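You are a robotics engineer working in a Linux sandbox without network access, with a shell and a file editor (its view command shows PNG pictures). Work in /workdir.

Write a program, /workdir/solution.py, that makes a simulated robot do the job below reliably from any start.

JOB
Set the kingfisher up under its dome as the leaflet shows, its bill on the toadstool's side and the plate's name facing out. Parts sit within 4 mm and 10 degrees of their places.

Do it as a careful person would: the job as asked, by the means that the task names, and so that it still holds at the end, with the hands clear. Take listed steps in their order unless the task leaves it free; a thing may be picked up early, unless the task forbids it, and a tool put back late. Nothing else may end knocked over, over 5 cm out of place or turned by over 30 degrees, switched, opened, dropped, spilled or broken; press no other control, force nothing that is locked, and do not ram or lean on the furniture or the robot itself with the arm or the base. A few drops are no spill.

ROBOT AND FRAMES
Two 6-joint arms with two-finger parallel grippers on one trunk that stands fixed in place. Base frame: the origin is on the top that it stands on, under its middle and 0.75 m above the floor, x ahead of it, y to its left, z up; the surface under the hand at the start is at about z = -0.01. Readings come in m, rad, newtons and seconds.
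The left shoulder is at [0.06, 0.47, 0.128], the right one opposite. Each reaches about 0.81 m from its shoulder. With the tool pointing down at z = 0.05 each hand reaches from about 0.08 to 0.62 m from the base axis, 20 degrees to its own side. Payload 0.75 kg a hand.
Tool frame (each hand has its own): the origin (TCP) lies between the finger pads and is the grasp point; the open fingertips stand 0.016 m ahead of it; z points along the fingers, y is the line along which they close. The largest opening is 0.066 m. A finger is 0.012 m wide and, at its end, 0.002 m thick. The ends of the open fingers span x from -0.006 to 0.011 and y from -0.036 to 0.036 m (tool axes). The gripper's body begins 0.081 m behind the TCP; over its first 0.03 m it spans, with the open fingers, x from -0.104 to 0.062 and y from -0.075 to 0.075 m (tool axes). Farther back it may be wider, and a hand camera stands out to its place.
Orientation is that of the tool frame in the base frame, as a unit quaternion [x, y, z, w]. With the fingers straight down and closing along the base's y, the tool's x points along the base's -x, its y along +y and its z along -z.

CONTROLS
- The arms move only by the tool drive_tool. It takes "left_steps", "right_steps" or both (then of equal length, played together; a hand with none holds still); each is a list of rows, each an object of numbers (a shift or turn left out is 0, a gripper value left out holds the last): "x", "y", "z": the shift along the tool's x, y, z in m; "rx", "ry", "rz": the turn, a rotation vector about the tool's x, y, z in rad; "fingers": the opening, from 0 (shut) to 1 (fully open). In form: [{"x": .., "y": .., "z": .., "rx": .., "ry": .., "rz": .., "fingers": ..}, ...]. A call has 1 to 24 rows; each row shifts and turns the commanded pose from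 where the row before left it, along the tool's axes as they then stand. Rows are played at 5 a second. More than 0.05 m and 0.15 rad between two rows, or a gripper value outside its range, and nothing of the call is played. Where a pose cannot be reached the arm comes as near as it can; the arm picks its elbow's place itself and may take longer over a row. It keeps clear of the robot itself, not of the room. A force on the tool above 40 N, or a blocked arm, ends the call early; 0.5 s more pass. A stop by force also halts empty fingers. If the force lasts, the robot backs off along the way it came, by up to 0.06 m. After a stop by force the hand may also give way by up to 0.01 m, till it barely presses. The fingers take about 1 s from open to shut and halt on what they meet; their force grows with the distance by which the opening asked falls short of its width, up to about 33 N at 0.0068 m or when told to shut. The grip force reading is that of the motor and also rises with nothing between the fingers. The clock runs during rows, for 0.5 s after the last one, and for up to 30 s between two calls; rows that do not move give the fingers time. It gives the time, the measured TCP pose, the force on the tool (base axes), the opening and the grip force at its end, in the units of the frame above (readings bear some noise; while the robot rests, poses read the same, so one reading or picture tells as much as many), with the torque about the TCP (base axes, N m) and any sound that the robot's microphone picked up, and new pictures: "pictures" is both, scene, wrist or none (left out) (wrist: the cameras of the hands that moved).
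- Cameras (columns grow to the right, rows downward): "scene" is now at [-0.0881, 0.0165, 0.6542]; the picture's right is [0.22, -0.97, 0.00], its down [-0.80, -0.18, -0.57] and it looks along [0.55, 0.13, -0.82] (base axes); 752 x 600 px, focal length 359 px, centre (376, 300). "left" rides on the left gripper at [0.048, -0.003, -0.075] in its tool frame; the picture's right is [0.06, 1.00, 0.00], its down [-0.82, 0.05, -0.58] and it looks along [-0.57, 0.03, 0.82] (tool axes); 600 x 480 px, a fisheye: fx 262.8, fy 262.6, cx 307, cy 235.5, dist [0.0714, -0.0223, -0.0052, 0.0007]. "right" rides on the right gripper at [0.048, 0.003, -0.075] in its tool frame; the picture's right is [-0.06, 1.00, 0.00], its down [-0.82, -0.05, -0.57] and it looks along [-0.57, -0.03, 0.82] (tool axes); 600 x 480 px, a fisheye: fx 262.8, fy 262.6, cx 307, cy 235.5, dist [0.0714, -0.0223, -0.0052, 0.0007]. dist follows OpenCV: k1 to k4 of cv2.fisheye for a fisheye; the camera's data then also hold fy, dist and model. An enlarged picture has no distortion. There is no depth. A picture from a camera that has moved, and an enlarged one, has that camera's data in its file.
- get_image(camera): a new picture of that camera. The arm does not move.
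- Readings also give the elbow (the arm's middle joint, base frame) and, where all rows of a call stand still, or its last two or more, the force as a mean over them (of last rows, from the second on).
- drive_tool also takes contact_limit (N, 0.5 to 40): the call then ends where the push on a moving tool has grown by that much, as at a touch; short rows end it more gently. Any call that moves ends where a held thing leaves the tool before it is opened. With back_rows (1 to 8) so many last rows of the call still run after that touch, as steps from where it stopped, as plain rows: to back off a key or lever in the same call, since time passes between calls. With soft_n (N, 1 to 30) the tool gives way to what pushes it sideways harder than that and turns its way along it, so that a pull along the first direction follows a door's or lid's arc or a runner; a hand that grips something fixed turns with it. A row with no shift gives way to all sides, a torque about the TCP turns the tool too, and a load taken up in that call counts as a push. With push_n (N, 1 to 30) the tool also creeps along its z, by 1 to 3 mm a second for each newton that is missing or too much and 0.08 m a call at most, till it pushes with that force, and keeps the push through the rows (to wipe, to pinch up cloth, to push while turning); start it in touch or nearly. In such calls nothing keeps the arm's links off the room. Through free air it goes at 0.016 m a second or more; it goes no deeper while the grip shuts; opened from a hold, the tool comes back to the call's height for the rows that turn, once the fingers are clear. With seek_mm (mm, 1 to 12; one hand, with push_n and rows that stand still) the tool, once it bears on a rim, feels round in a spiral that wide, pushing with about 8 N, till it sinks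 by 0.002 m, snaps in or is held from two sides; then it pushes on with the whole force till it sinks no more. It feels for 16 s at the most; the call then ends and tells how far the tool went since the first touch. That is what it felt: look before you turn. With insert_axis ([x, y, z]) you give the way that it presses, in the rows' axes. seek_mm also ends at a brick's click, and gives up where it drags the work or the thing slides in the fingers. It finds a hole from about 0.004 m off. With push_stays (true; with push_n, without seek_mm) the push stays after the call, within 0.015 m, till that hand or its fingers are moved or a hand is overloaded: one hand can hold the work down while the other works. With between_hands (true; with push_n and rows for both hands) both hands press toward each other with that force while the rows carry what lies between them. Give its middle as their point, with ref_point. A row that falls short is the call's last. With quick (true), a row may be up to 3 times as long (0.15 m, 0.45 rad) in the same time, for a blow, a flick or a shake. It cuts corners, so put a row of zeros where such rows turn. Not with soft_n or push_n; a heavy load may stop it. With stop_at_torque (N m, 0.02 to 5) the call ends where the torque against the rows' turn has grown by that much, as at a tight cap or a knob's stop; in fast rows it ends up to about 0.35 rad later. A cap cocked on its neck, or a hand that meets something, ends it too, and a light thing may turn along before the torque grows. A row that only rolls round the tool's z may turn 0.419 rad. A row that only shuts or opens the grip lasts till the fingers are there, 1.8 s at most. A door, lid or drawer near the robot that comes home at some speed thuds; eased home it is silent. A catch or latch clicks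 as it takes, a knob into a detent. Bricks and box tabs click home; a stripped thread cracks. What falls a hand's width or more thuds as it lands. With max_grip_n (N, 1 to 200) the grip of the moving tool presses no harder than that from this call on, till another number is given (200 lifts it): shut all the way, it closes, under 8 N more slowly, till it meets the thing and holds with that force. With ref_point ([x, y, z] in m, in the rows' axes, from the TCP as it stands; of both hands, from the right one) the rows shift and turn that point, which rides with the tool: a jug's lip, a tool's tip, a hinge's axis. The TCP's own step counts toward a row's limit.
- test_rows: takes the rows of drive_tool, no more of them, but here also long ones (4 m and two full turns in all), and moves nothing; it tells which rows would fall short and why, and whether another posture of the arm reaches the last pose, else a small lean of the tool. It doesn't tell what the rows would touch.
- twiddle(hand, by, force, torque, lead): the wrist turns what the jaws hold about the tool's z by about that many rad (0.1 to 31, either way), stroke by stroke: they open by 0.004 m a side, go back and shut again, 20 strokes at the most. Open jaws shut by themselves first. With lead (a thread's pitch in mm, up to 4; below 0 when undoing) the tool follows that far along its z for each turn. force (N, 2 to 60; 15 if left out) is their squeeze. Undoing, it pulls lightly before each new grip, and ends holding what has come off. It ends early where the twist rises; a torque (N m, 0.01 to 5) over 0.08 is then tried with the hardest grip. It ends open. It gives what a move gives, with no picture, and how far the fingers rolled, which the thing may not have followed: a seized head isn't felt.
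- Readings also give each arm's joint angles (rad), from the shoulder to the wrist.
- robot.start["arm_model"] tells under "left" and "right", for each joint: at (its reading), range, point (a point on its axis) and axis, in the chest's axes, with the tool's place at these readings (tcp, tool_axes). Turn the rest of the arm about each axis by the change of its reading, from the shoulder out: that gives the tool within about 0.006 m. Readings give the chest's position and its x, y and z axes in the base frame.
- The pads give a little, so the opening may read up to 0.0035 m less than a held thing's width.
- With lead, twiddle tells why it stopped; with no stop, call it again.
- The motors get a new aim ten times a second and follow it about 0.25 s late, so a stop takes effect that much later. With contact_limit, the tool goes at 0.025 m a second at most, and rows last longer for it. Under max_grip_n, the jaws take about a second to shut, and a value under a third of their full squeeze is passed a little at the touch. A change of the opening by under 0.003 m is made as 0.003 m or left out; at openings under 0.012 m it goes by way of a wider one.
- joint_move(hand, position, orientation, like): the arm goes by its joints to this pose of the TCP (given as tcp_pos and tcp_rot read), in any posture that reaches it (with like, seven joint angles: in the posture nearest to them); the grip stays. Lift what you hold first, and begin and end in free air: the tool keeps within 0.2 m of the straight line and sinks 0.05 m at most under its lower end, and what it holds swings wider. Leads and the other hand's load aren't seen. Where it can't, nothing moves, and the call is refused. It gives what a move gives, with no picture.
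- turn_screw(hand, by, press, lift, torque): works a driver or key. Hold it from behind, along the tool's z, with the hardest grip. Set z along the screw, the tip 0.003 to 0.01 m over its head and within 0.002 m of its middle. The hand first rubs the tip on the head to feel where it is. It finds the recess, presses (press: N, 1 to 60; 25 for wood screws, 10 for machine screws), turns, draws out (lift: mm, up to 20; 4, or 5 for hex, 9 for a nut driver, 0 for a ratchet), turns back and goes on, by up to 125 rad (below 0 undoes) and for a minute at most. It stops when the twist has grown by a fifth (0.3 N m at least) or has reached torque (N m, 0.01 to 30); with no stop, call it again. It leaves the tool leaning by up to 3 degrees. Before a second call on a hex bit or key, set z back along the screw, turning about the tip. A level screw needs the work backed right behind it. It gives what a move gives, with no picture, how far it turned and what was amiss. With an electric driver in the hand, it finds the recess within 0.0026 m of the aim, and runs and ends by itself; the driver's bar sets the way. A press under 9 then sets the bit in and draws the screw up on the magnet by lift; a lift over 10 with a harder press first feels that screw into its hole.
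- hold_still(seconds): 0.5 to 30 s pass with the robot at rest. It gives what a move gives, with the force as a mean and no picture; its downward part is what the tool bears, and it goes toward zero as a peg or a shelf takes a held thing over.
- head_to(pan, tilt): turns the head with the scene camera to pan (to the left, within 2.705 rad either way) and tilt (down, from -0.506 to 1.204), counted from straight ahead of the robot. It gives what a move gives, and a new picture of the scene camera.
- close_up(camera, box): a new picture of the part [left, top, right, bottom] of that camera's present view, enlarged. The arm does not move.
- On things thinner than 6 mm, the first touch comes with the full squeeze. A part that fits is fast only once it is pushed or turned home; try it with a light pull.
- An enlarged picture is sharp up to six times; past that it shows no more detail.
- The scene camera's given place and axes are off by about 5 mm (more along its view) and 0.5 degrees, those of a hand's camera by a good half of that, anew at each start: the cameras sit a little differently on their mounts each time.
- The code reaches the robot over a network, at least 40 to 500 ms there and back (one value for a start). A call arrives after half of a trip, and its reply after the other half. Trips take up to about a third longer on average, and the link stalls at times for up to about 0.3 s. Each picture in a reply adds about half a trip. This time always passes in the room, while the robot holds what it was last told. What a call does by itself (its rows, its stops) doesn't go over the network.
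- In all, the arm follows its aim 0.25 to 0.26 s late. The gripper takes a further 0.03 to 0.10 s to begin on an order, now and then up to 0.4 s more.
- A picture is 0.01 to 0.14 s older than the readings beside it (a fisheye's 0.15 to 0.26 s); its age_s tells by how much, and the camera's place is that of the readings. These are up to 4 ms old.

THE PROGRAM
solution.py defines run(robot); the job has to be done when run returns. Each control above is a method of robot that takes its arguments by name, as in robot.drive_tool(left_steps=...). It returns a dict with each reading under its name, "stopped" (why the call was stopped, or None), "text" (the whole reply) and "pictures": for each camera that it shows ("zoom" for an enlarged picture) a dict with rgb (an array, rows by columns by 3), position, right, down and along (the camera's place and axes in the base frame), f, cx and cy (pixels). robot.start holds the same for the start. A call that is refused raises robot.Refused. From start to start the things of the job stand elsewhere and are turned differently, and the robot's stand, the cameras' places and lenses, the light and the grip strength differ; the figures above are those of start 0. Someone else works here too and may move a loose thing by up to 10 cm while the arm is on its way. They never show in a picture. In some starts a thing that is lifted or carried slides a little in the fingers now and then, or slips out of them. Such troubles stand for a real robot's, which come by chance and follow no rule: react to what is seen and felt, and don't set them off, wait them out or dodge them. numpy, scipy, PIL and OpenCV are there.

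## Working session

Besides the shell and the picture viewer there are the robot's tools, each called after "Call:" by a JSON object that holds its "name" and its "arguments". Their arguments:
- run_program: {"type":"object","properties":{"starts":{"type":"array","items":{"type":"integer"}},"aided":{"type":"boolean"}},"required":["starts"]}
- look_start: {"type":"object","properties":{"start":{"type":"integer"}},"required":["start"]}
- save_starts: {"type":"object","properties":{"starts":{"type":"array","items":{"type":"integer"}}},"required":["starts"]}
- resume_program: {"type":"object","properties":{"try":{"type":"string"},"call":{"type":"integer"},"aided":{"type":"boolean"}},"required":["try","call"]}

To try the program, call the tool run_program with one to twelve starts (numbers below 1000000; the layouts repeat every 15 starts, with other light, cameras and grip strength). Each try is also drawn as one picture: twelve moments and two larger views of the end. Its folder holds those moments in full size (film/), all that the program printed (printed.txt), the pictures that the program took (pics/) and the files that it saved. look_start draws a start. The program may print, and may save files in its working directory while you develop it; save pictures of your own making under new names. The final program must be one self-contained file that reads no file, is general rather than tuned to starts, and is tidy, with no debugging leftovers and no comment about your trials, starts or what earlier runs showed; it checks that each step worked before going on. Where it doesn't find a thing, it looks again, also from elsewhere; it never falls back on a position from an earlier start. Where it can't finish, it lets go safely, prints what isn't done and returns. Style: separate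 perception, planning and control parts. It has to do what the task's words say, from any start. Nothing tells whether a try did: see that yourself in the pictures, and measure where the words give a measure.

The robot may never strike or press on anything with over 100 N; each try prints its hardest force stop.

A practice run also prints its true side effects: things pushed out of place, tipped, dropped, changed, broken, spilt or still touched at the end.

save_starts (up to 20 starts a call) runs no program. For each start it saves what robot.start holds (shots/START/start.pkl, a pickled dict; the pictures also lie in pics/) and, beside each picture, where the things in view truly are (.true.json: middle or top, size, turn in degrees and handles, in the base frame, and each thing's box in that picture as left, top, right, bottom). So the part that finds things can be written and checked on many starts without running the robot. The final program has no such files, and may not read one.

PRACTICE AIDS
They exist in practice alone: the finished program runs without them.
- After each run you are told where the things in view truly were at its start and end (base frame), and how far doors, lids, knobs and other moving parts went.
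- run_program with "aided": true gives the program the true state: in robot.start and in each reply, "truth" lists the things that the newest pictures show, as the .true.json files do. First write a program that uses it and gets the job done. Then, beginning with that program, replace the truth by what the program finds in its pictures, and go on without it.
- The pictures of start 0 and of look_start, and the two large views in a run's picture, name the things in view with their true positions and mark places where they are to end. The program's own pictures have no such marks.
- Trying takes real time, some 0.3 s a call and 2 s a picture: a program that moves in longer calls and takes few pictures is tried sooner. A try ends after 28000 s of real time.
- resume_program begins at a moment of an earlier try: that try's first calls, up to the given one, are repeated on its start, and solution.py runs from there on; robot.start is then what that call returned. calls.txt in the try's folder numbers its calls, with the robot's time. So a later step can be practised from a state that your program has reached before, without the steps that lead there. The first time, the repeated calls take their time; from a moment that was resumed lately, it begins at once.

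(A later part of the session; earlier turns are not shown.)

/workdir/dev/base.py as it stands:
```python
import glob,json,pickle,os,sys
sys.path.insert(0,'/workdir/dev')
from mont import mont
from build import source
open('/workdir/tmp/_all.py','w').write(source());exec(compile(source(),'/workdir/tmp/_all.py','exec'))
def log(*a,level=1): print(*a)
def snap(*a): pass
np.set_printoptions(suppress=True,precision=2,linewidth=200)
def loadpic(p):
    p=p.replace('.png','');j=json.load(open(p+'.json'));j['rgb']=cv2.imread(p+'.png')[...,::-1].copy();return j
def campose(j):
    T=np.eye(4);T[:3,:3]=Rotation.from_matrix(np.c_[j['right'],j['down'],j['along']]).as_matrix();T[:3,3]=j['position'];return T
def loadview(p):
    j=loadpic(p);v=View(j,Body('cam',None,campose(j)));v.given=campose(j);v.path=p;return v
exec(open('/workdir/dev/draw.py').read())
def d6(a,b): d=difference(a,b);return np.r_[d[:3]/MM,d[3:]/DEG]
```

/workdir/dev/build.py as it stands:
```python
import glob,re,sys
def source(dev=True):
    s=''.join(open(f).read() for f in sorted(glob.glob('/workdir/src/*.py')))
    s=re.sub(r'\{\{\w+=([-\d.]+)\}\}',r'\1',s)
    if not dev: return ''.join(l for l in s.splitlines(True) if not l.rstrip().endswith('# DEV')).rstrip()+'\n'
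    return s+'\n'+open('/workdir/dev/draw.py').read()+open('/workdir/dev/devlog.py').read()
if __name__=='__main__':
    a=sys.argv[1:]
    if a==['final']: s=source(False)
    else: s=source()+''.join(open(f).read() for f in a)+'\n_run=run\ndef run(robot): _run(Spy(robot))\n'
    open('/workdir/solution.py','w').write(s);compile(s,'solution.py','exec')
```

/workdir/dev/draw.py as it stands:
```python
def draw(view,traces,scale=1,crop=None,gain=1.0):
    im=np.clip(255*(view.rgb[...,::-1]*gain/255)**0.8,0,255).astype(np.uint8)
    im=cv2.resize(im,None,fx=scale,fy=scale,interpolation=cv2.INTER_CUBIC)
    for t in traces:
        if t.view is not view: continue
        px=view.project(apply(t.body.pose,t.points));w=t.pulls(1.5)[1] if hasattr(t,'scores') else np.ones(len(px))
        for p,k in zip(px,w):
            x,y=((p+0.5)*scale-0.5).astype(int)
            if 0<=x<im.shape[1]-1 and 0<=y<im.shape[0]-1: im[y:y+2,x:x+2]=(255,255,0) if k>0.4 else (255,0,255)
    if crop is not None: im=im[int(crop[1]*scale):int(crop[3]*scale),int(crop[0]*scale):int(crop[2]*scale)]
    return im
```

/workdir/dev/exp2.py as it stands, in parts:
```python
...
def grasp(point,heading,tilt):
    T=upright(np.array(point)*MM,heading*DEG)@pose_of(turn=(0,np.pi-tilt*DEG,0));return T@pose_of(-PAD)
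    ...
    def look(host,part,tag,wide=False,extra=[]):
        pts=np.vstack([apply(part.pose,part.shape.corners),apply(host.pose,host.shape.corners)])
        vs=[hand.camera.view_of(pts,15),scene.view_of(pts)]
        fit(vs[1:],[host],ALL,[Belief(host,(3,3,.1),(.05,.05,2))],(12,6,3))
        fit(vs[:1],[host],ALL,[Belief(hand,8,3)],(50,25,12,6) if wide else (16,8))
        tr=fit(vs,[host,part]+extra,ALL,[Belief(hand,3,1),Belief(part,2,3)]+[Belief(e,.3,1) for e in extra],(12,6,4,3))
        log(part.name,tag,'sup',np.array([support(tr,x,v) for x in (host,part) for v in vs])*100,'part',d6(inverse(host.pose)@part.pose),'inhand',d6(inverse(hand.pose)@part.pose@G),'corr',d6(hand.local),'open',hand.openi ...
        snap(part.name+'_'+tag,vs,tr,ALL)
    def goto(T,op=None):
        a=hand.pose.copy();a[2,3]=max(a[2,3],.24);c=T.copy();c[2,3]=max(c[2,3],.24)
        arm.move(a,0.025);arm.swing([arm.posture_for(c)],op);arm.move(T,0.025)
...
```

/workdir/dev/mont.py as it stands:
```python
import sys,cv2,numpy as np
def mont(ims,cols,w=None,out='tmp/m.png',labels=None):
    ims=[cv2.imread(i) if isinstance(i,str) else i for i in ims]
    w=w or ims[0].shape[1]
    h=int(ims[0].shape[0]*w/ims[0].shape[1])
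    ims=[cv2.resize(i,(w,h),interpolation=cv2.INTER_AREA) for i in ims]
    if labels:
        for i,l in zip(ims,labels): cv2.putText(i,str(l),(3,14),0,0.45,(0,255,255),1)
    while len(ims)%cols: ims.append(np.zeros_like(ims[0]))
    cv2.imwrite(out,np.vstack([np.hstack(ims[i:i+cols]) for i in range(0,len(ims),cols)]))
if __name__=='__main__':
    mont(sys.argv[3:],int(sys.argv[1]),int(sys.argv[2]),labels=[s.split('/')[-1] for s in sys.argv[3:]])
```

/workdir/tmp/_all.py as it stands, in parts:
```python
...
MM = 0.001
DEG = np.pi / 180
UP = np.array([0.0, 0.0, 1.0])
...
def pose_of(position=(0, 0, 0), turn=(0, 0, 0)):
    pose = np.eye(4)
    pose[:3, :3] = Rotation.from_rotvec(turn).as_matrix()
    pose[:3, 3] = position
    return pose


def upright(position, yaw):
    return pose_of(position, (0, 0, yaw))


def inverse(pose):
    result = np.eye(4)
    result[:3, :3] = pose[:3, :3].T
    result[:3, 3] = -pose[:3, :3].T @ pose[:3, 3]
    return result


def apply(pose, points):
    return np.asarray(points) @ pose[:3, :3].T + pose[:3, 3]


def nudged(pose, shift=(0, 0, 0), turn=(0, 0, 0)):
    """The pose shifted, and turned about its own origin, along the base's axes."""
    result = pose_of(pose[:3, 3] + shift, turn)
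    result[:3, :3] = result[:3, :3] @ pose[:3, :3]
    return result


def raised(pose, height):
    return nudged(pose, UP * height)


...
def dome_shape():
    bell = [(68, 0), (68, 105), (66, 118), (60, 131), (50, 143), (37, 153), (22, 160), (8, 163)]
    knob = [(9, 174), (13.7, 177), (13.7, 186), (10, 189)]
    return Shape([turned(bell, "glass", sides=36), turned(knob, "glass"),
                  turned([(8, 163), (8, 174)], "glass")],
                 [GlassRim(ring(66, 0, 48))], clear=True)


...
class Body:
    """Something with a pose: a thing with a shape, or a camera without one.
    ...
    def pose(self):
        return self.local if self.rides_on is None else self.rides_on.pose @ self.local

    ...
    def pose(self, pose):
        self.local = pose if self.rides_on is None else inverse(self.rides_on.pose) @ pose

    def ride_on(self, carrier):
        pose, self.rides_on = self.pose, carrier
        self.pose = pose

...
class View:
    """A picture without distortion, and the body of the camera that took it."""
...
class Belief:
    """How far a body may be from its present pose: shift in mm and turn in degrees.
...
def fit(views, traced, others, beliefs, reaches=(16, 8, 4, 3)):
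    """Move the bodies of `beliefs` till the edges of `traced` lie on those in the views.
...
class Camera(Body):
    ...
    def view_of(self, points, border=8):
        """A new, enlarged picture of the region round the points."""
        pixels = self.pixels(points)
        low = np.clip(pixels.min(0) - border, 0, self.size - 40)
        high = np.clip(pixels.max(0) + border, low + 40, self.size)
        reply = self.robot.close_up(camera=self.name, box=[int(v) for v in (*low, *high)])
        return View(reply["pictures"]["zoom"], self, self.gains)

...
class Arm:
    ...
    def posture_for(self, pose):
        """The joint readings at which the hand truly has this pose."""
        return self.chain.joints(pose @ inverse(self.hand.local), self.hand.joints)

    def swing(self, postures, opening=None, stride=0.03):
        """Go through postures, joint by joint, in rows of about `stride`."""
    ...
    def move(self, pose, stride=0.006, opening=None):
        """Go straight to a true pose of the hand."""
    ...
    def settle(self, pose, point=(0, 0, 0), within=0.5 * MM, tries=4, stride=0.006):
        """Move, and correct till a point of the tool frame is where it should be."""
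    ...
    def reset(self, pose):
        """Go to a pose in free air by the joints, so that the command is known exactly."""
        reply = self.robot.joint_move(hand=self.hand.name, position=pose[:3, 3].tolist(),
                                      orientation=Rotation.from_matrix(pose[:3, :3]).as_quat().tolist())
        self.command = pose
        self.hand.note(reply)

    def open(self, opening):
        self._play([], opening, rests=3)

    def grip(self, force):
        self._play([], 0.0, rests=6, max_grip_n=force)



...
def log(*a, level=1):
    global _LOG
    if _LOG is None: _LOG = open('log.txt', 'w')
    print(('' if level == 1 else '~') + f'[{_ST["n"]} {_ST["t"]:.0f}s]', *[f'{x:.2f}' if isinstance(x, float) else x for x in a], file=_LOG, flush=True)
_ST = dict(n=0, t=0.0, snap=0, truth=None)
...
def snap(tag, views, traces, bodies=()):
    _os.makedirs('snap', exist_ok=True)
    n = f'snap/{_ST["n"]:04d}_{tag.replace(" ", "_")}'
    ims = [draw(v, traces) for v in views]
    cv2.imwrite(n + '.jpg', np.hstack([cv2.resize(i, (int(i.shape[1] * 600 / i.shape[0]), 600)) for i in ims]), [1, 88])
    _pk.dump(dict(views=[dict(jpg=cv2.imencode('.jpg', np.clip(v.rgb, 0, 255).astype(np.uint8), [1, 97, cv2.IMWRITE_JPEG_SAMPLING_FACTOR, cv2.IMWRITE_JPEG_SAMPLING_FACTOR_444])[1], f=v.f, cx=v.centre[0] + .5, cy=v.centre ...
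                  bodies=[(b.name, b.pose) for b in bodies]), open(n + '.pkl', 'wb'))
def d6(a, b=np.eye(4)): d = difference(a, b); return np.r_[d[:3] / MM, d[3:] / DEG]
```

```bash
cd /workdir && (sed -n 1,28p dev/exp2.py; cat <<'E'
    back=lambda d:pose_of((0,0,-d*MM))
    def tru(n):
        return [(t['centre'],t['tilt'],t['yaw']) for t in (_ST['truth'] or []) if n in t['name']]
    import traceback
    def plate():
        part,pnt,hd,tilt,w,seat,F=pt,(0,0,11),90,30,46,(0,-78.5,-7),15
        host=part.rides_on
        goto(part.pose@G@back(50),.066);look(host,part,'hover',True)
        arm.settle(part.pose@G@back(20),tries=1);look(host,part,'near')
        arm.settle(part.pose@G,tries=2)
        arm.grip(F);look(host,part,'grip');part.ride_on(hand);P0=hand.pose
        arm.move(raised(P0,.025),.003);look(host,part,'lift30')
        tgt=lambda h:pl.pose@pose_of(np.array(seat)*MM)@pose_of(UP*h*MM)@inverse(part.local)
        goto(tgt(40));look(pl,part,'over',True)
        for h in (16,11,4,0):
            arm.settle(tgt(h),apply(part.local,(0,0,-9*MM)),tries=3 if h>9 else 1,stride=.003);look(pl,part,f'h{h}')
        part.ride_on(pl);arm.open(hand.opening+.012)
        arm.move(hand.pose@back(45));look(pl,part,'back')
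    def dome():
        dm=Body('dome',dome_shape(),upright((.246,-.123,-.01),0))
        def vw(tag,kn=False):
            pts=apply(dm.pose,dm.shape.corners)
            vs=[hand.camera.view_of(pts,20),scene.view_of(pts,15)]
            if kn: vs.append(scene.view_of(apply(dm.pose,dm.shape.solids[1].corners),40))
            snap('dome_'+tag,vs,fit(vs,[dm],ALL,[],(3,)),[dm]+ALL);log(tag,d6(dm.pose),tru('dome'),hand.opening/MM,arm.reply['left_contact_force'],d6(hand.reading.pose,arm.command))
        Gd=grasp((0,0,181),122,-45)
        arm.move(raised(hand.pose,.15),.03)
        arm.swing([arm.posture_for(raised(dm.pose@Gd@back(80),.03))],.066);vw('h80',True)
        arm.settle(dm.pose@Gd@back(35),tries=2);vw('h35',True)
        v=scene.view_of(apply(hand.pose,np.array([(0,-60,30),(0,60,30),(0,-60,-70),(0,60,-70)])*MM),10)
        tr=fit([v],hand.fingers,ALL,[Belief(hand,8,1.5)],(30,15,8,4));snap('fs',[v],tr,ALL);log('corr',d6(hand.local))
        arm.settle(dm.pose@Gd,tries=2);vw('at',True)
        arm.grip(200);vw('grip',True);dm.ride_on(hand);P0=hand.pose
        arm.move(raised(P0,.03),.003);vw('l30')
        arm.move(raised(nudged(P0,(0,.03,0)),.15),.01);vw('l150')
        tgt=lambda h:upright(pl.pose[:3,3]+UP*(h-7)*MM,20*DEG)@inverse(dm.local)
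        arm.move(tgt(130),.01);vw('o130')
        for h in (60,20,10):
            arm.settle(tgt(h),tries=2);vw(f'o{h}')
        arm.move(tgt(0),.002);vw('o0');arm.open(.06);arm.move(hand.pose@back(60));vw('end');arm.move(raised(hand.pose,.06),.02)
        arm.swing([arm.posture_for(grasp((300,400,280),0,0))])
    def bird():
        part=bi;host=b
        goto(part.pose@G@back(40),.045);look(host,part,'hover',True)
        arm.settle(part.pose@G,tries=2);look(host,part,'at');arm.settle(part.pose@G)
        arm.grip(15);part.ride_on(hand);P0=hand.pose;log(hand.opening/MM)
        arm.move(raised(P0,.03),.003);look(host,part,'lift30')
        def zz(tag,cam,pts):
            v=cam.view_of(pts,10);tr=fit([v],[bi],ALL,[],(3,));snap(tag,[v],tr,ALL)
        feet=lambda:apply(bi.pose,np.array(list(itertools.product((-14,14),(-14,14),(-20,15))))*MM)
        body=lambda:apply(bi.pose,bi.shape.corners)
        zz('wf',hand.camera,feet())
        arm.move(raised(hand.pose,.2),.02)
        B=upright((.27,-.06,.26),-75*DEG);arm.move(B@inverse(bi.local),.02)
        B=upright((.27,-.09,.18),-75*DEG);arm.move(B@inverse(bi.local),.02)
        zz('w',hand.camera,body());zz('wf',hand.camera,feet());zz('s',scene,body())
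        for hd,tl in ((100,75),(60,75),(20,70),(5,60),(15,35),(130,60),(165,40)):
            R=grasp((0,0,0),hd,tl);R[:3,3]=B[:3,3]+UP*.02-R[:3,:3]@np.array([-.035,0,.085])
            try: ra.reset(R@back(50));ra.move(R,.02)
            except Exception as e: log('no',hd,tl,e);continue
            zz('r',rh.camera,body());ra.move(R@back(50),.02)
    for f,G in ((plate,grasp((0,0,11),90,30)),(dome,np.eye(4)),(bird,grasp((-19,0,57),0,28))):
        try: f()
        except Exception: log(traceback.format_exc())
E
) > dev/exp3.py && python3 dev/build.py dev/exp3.py
```

```text
(no output)
```

Call:
{"name": "run_program", "arguments": {"starts": [0], "aided": true}}

```text
start 0: the program ran to its end; ended at 201 s after 146 calls; force stops 0; side effects: kf bird is still touched; picture: runs/008_start0/film.png
truly, at the start (base frame, m): stump middle [0.17, 0.345, 0.023], turned -101.0 degrees; bulrush middle [0.326, 0.369, 0.057], turned -109.0 degrees; bulrush middle [0.306, 0.312, 0.057], turned -109.0 degrees; toadstool middle [0.287, 0.255, 0.024], turned -109.0 degrees; wired kingfisher middle [0.159, 0.287, 0.042], turned -101.0 degrees; kingfisher plate middle [0.142, 0.197, 0.019], turned -101.0 degrees; knobbed dome middle [0.246, -0.123, 0.085], turned -120.0 degrees; groundwork block middle [0.306, 0.312, 0.002], turned -109.0 degrees; bird block middle [0.156, 0.271, 0.002], turned -101.0 degrees; mossy plinth middle [0.335, 0.099, 0.005], turned -94.0 degrees; kingfisher leaflet middle [0.595, 0.097, 0.123], turned -84.0 degrees
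truly, at the end (base frame, m): stump middle [0.17, 0.345, 0.023], turned -100.0 degrees; bulrush middle [0.326, 0.369, 0.057], turned -109.0 degrees; bulrush middle [0.306, 0.312, 0.057], turned -109.0 degrees; toadstool middle [0.287, 0.255, 0.024], turned -109.0 degrees; wired kingfisher middle [0.26, -0.074, 0.203], turned -77.0 degrees; kingfisher plate middle [0.257, 0.103, 0.018], turned -93.0 degrees; knobbed dome middle [0.339, 0.109, 0.112], turned -100.0 degrees; mossy plinth middle [0.335, 0.099, 0.005], turned -93.0 degrees; kingfisher leaflet middle [0.595, 0.097, 0.123], turned -84.0 degrees; bird block middle [0.157, 0.271, 0.002], turned -100.0 degrees
```

```bash
cd /workdir && grep -v '^~' runs/008_start0/log.txt | cut -c1-230 | head -60; cd runs/008_start0/snap; ls *.jpg | tr '\n' ' '; cd /workdir; python3 dev/mont.py 2 1000 runs/008_start0/snap/*dome_{h80,h35,at,grip}.jpg
```

```text
[2 2s] fingers 0.85 [ 51.2  -2.6 -79.6]
[3 2s] plinth 0.83 [338.1 104.6  15.1   0.3   0.2 -93. ]
[4 2s] gblock 0.89 [ 308.2  317.3    9.8    0.7   -0.1 -108.8]
[5 2s] bblock 0.85 [ 158.2  275.3    9.1    0.6   -0.1 -100.1]
[10 11s] plate hover sup [85.9 83.2 79.3 79.3] part [75.1 -0.1 -0.7 -1.3 -1.4 -0.6] inhand [-9.6 -7.  47.2  2.1 -0.8 -1.4] corr [ 7.6  7.7  5.3 -0.8  1.9  1.3] open 65.90 [-0.2, -0.7, 5.1]
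[13 14s] plate near sup [84.2 77.2 80.7  0. ] part [74.6 -0.2 -0.2 -1.2 -0.6 -0.8] inhand [ 0.7 -0.9 19.3 -0.8  0.   0.4] corr [ 7.   8.6  4.4 -0.6  1.6  1. ] open 65.90 [-1.4, -0.7, 5.1]
[18 20s] plate grip sup [78.8 73.8 81.2  0. ] part [74.6 -0.6 -0.2 -1.1 -0.5 -0.6] inhand [ 0.1 -0.4 -1.1 -0.   0.  -0.2] corr [ 6.6  8.7  4.8 -0.6  1.5  0.9] open 45.10 [0.4, 4.0, 2.4]
[21 24s] plate lift30 sup [84.3 41.2 84.2  0. ] part [73.5 -0.8 23.9  0.8 -1.2 -1.4] inhand [ 0.5  0.6 -1.6  1.2 -2.4  0.4] corr [ 6.9  8.3  4.8 -0.6  1.7  1. ] open 45.10 [0.7, -0.6, -7.8]
[26 32s] plate over sup [76.3 82.7 84.1  0. ] part [  1.7 -77.4  29.4  -1.2  -1.   -1.4] inhand [ 1.   1.2 -2.5  3.1 -1.4  1.7] corr [ 4.5  6.7  6.7 -0.5  1.7  0.6] open 45.10 [-0.5, -1.0, 3.4]
[31 38s] plate h16 sup [64.8 82.2 85.4  0. ] part [ -0.  -78.2   8.1   1.6   0.5   0.4] inhand [ 1.   1.  -2.4  2.7 -3.   1.4] corr [ 4.7  7.3  6.8 -0.6  1.8  0.5] open 45.10 [2.7, -9.8, -2.7]
[36 43s] plate h11 sup [61.7 81.6 86.1  0. ] part [ -2.7 -79.6   3.7  -0.5   0.1  -1.5] inhand [ 1.1  1.1 -2.5  2.7 -3.   1.3] corr [4.3 8.9 6.5 0.1 1.7 1.5] open 45.10 [1.3, -4.4, -4.2]
[39 45s] plate h4 sup [58.7 81.1 85.8  0. ] part [ -0.4 -78.6   0.2  -2.8  -0.1  -0.5] inhand [ 0.5  1.  -2.   2.8 -0.2  1.4] corr [4.1 9.1 6.7 0.  1.8 1.5] open 45.10 [-4.4, 14.1, 6.4]
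[42 48s] plate h0 sup [56.4 81.9 81.5  0. ] part [ -0.9 -79.2  -1.2  -5.6   0.6  -1.8] inhand [ 0.2  1.3 -4.5  2.9  4.7  3.1] corr [4.  9.5 6.6 0.1 2.5 1.5] open 45.10 [0.2, 1.5, 9.6]
[46 54s] plate back sup [68.4 81.3 27.6  0. ] part [  0.4 -78.5  -1.1  -6.1  -1.2  -1.3] inhand [-4.5  3.5 41.6  4.5  5.6  1.9] corr [ 5.2  7.8  6.5 -0.5  2.   1.3] open 57.00 [1.6, -1.0, -5.2]
[52 66s] h80 [ 246. -123.  -10.    0.    0.    0.] [([0.246, -0.123, 0.085], 0, -120.0)] 65.90 [-1.9, 8.8, -3.4] [-0.8  2.1 -7.2  1.3  0.6  0.3]
[57 72s] h35 [ 246. -123.  -10.    0.    0.    0.] [([0.246, -0.123, 0.085], 0, -120.0)] 65.90 [1.3, -9.9, -0.2] [ -0.5  -4.5 -23.1   2.3   0.8  -0.2]
[58 72s] corr [ 5.2  7.8  6.5 -0.5  2.   1.3]
[63 76s] at [ 246. -123.  -10.    0.    0.    0.] [([0.246, -0.123, 0.085], 0, -120.0)] 65.90 [-0.1, -1.6, 3.3] [ 1.2 -0.2 -2.9  0.5  0.4 -0. ]
[67 80s] grip [ 246. -123.  -10.    0.    0.    0.] [([0.248, -0.121, 0.086], 1, -121.0)] 26.20 [-1.6, -1.7, 4.0] [-4.  -1.9 -2.9  0.4  0.3 -0.4]
[70 84s] l30 [ 247.1 -119.8   11.1    0.9    0.4    0.4] [([0.249, -0.12, 0.107], 1, -120.0)] 26.20 [-0.4, 0.6, -9.0] [ -0.2  -3.5 -39.8   3.9   1.1   0.1]
[73 88s] l150 [244.  -92.  137.8   0.6   0.3  -0.3] [([0.244, -0.093, 0.234], 1, -122.0)] 26.20 [-0.6, -0.3, -8.2] [  1.7 -12.7 -38.5   4.2   1.2  -0.2]
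[76 94s] o130 [335.  103.9 140.   -0.1   0.3  19.7] [([0.334, 0.105, 0.236], 1, -102.0)] 26.20 [4.2, -9.3, 2.2] [  2.2  -8.  -20.7   2.7   1.9  -0.1]
[80 100s] o60 [338.3 100.4  67.9  -0.2   0.1  19.6] [([0.338, 0.102, 0.164], 1, -101.0)] 26.20 [-2.1, 1.5, -8.5] [ -0.7  -3.7 -19.9   2.3   1.8   0. ]
[84 104s] o20 [337.8 104.3  22.9   0.4   0.   20.1] [([0.338, 0.106, 0.119], 1, -100.0)] 26.20 [4.3, -5.8, -0.7] [  1.7  -2.3 -16.4   2.1   1.4   0.5]
[88 107s] o10 [338.4 102.8  19.4  -0.3   0.1  19.9] [([0.338, 0.106, 0.115], 2, -100.0)] 26.20 [-5.1, 6.9, -1.5] [-2.3  0.3 -3.9  0.1  0.4 -0.3]
[91 110s] o0 [343.9  97.5  20.6  -1.3  -1.   19.4] [([0.339, 0.105, 0.116], 2, -101.0)] 26.20 [-0.6, 0.1, 16.5] [ 1.9 -2.5 12.  -1.  -1.  -0.4]
[95 116s] end [307.4 129.1  52.3  -0.4  -0.7  19.8] [([0.339, 0.109, 0.112], 4, -100.0)] 60.20 [3.9, -7.2, 0.6] [  3.   -4.2 -10.9   1.3   0.6   0.3]
[103 136s] bird hover sup [87.3 84.6 43.3 63.8] part [ 3.3 -0.8  4.3 -0.  -8.4 -1. ] inhand [ 8.   4.1 42.8  1.3 -1.1  0.8] corr [ 0.1  3.2  0.6 -1.1 -1.3  1.5] open 45.10 [-1.9, 2.5, 5.4]
[107 141s] bird at sup [81.1 84.4 48.3 63.3] part [ 1.7 -0.5  4.3  0.4 -5.9 -0. ] inhand [ 0.7 -0.1 -4.8  0.1  2.1 -1.1] corr [-3.7  2.9  4.2 -2.1 -1.2  1.7] open 45.10 [-1.5, -1.3, 3.5]
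[111 148s] 21.90
[114 152s] bird lift30 sup [85.2 85.  43.  64.4] part [ 4.9 -1.8 36.6 -2.7 -7.8 -0.3] inhand [ 1.3  0.2 -1.9  2.4 -1.9 -1. ] corr [-6.7  2.3  5.4 -1.3 -1.5  1.4] open 21.90 [2.7, -1.1, -5.7]
[146 201s] no 165 40 it found no way there; nothing moved
0002_f.jpg 0010_plate_hover.jpg 0013_plate_near.jpg 0018_plate_grip.jpg 0021_plate_lift30.jpg 0026_plate_over.jpg 0031_plate_h16.jpg 0036_plate_h11.jpg 0039_plate_h4.jpg 0042_plate_h0.jpg 0046_plate_back.jpg 0052_dome_h80.jpg 0057_dome_h35.jpg 0058_fs.jpg 0063_dome_at.jpg 0067_dome_grip.jpg 0070_dome_l30.jpg 0073_dome_l150.jpg 0076_dome_o130.jpg 0080_dome_o60.jpg 0084_dome_o20.jpg 0088_dome_o10.jpg 0091_dome_o0.jpg 0095_dome_end.jpg 0103_bird_hover.jpg 0107_bird_at.jpg 0114_bird_lift30.jpg 0115_wf.jpg 0119_w.jpg 0120_wf.jpg 0121_s.jpg 0124_r.jpg 0128_r.jpg 0132_r.jpg 0136_r.jpg 0140_r.jpg 0144_r.jpg 
```

View /workdir/tmp/m.png

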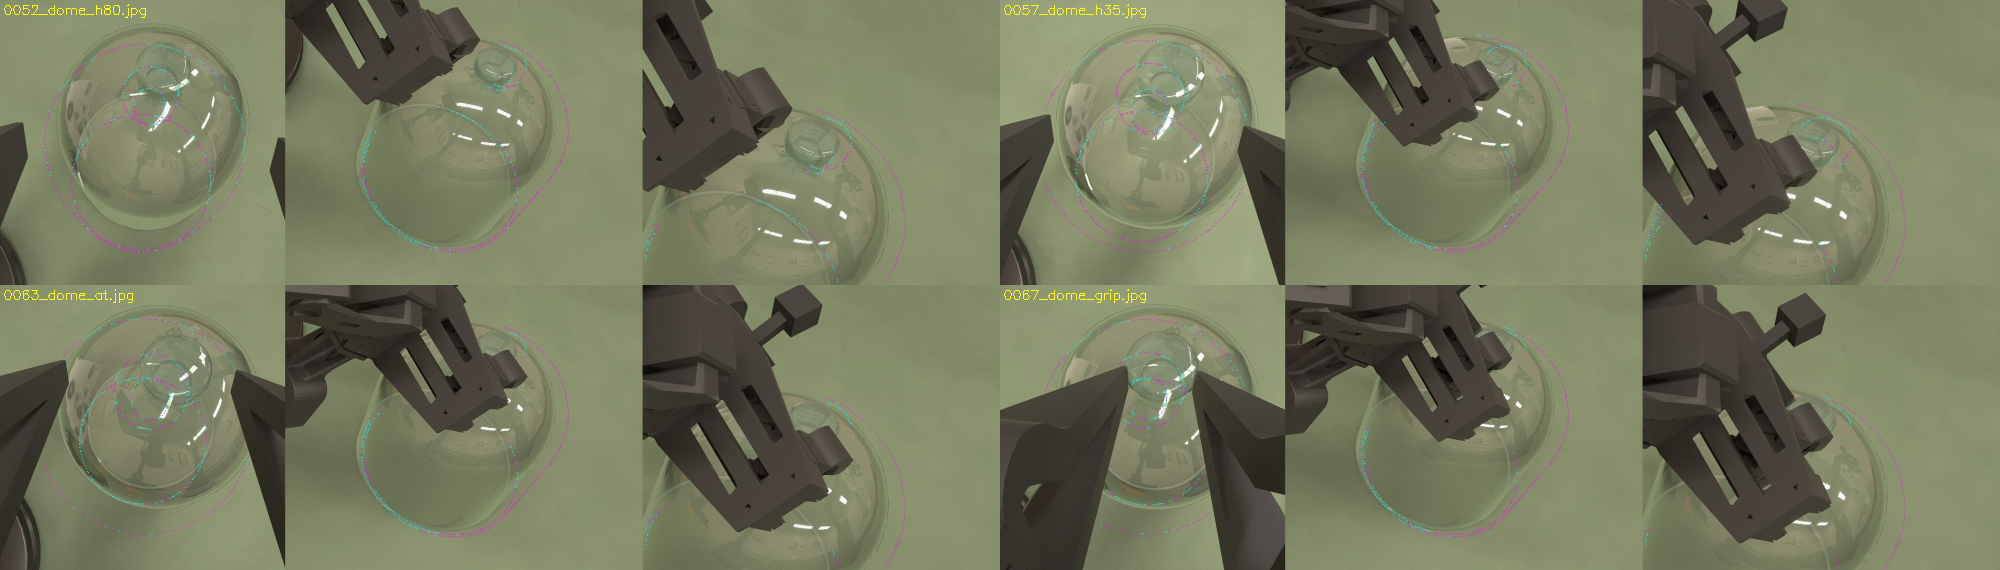

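```bash
cd /workdir; cat >> dev/base.py <<'E'
def loadsnap(p):
    d=pickle.load(open(glob.glob(p)[0],'rb'));vs=[]
    for v in d['views']:
        v['rgb']=cv2.imdecode(v['jpg'],1);vs.append(View(v,Body(v['name'],None,v['pose'])))
    return vs,d['bodies']
def raw(v,g=1): return np.clip(v.rgb[...,::-1]*g,0,255).astype(np.uint8)
E
cat > tmp/a.py <<'E'
import sys;sys.path.insert(0,'dev')
from base import *
ims=[]
for t in ('h35','o130','o20','end'):
    vs,b=loadsnap(f'runs/008_start0/snap/*dome_{t}.pkl');ims+=[raw(v)[:600,:600] if i==0 else cv2.resize(raw(v),(600,600)) for i,v in enumerate(vs[:2])]
mont(ims[::2]+ims[1::2],4,500)
E
python3 tmp/a.py
```

```text
(no output)
```

View /workdir/tmp/m.png

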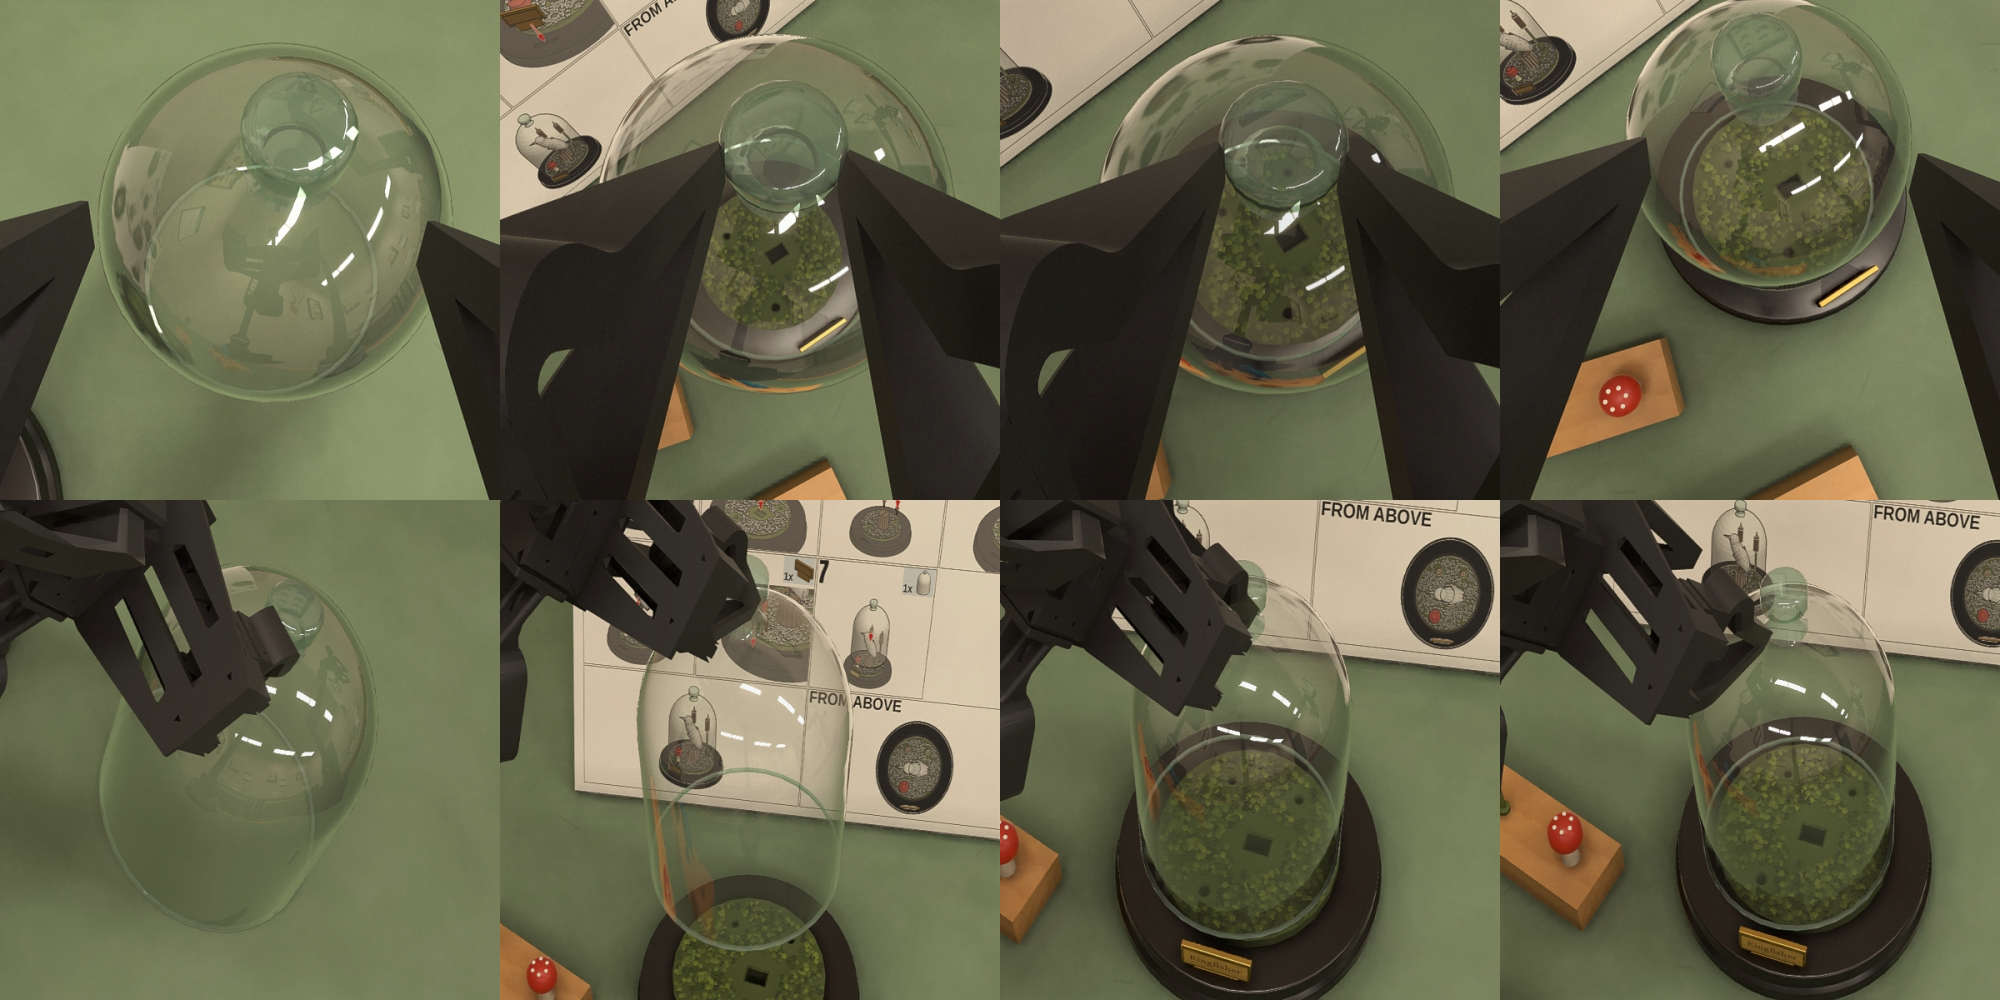

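```bash
cd /workdir; cat > tmp/a.py <<'E'
import sys;sys.path.insert(0,'dev')
from base import *
ims=[]
for t in ('0124_r','0128_r','0132_r','0136_r','0140_r','0144_r','0119_w','0120_wf'):
    vs,b=loadsnap(f'runs/008_start0/snap/{t}.pkl');ims+=[raw(vs[0],1.3)]
mont(ims,4,500)
E
python3 tmp/a.py
```

```text
(no output)
```

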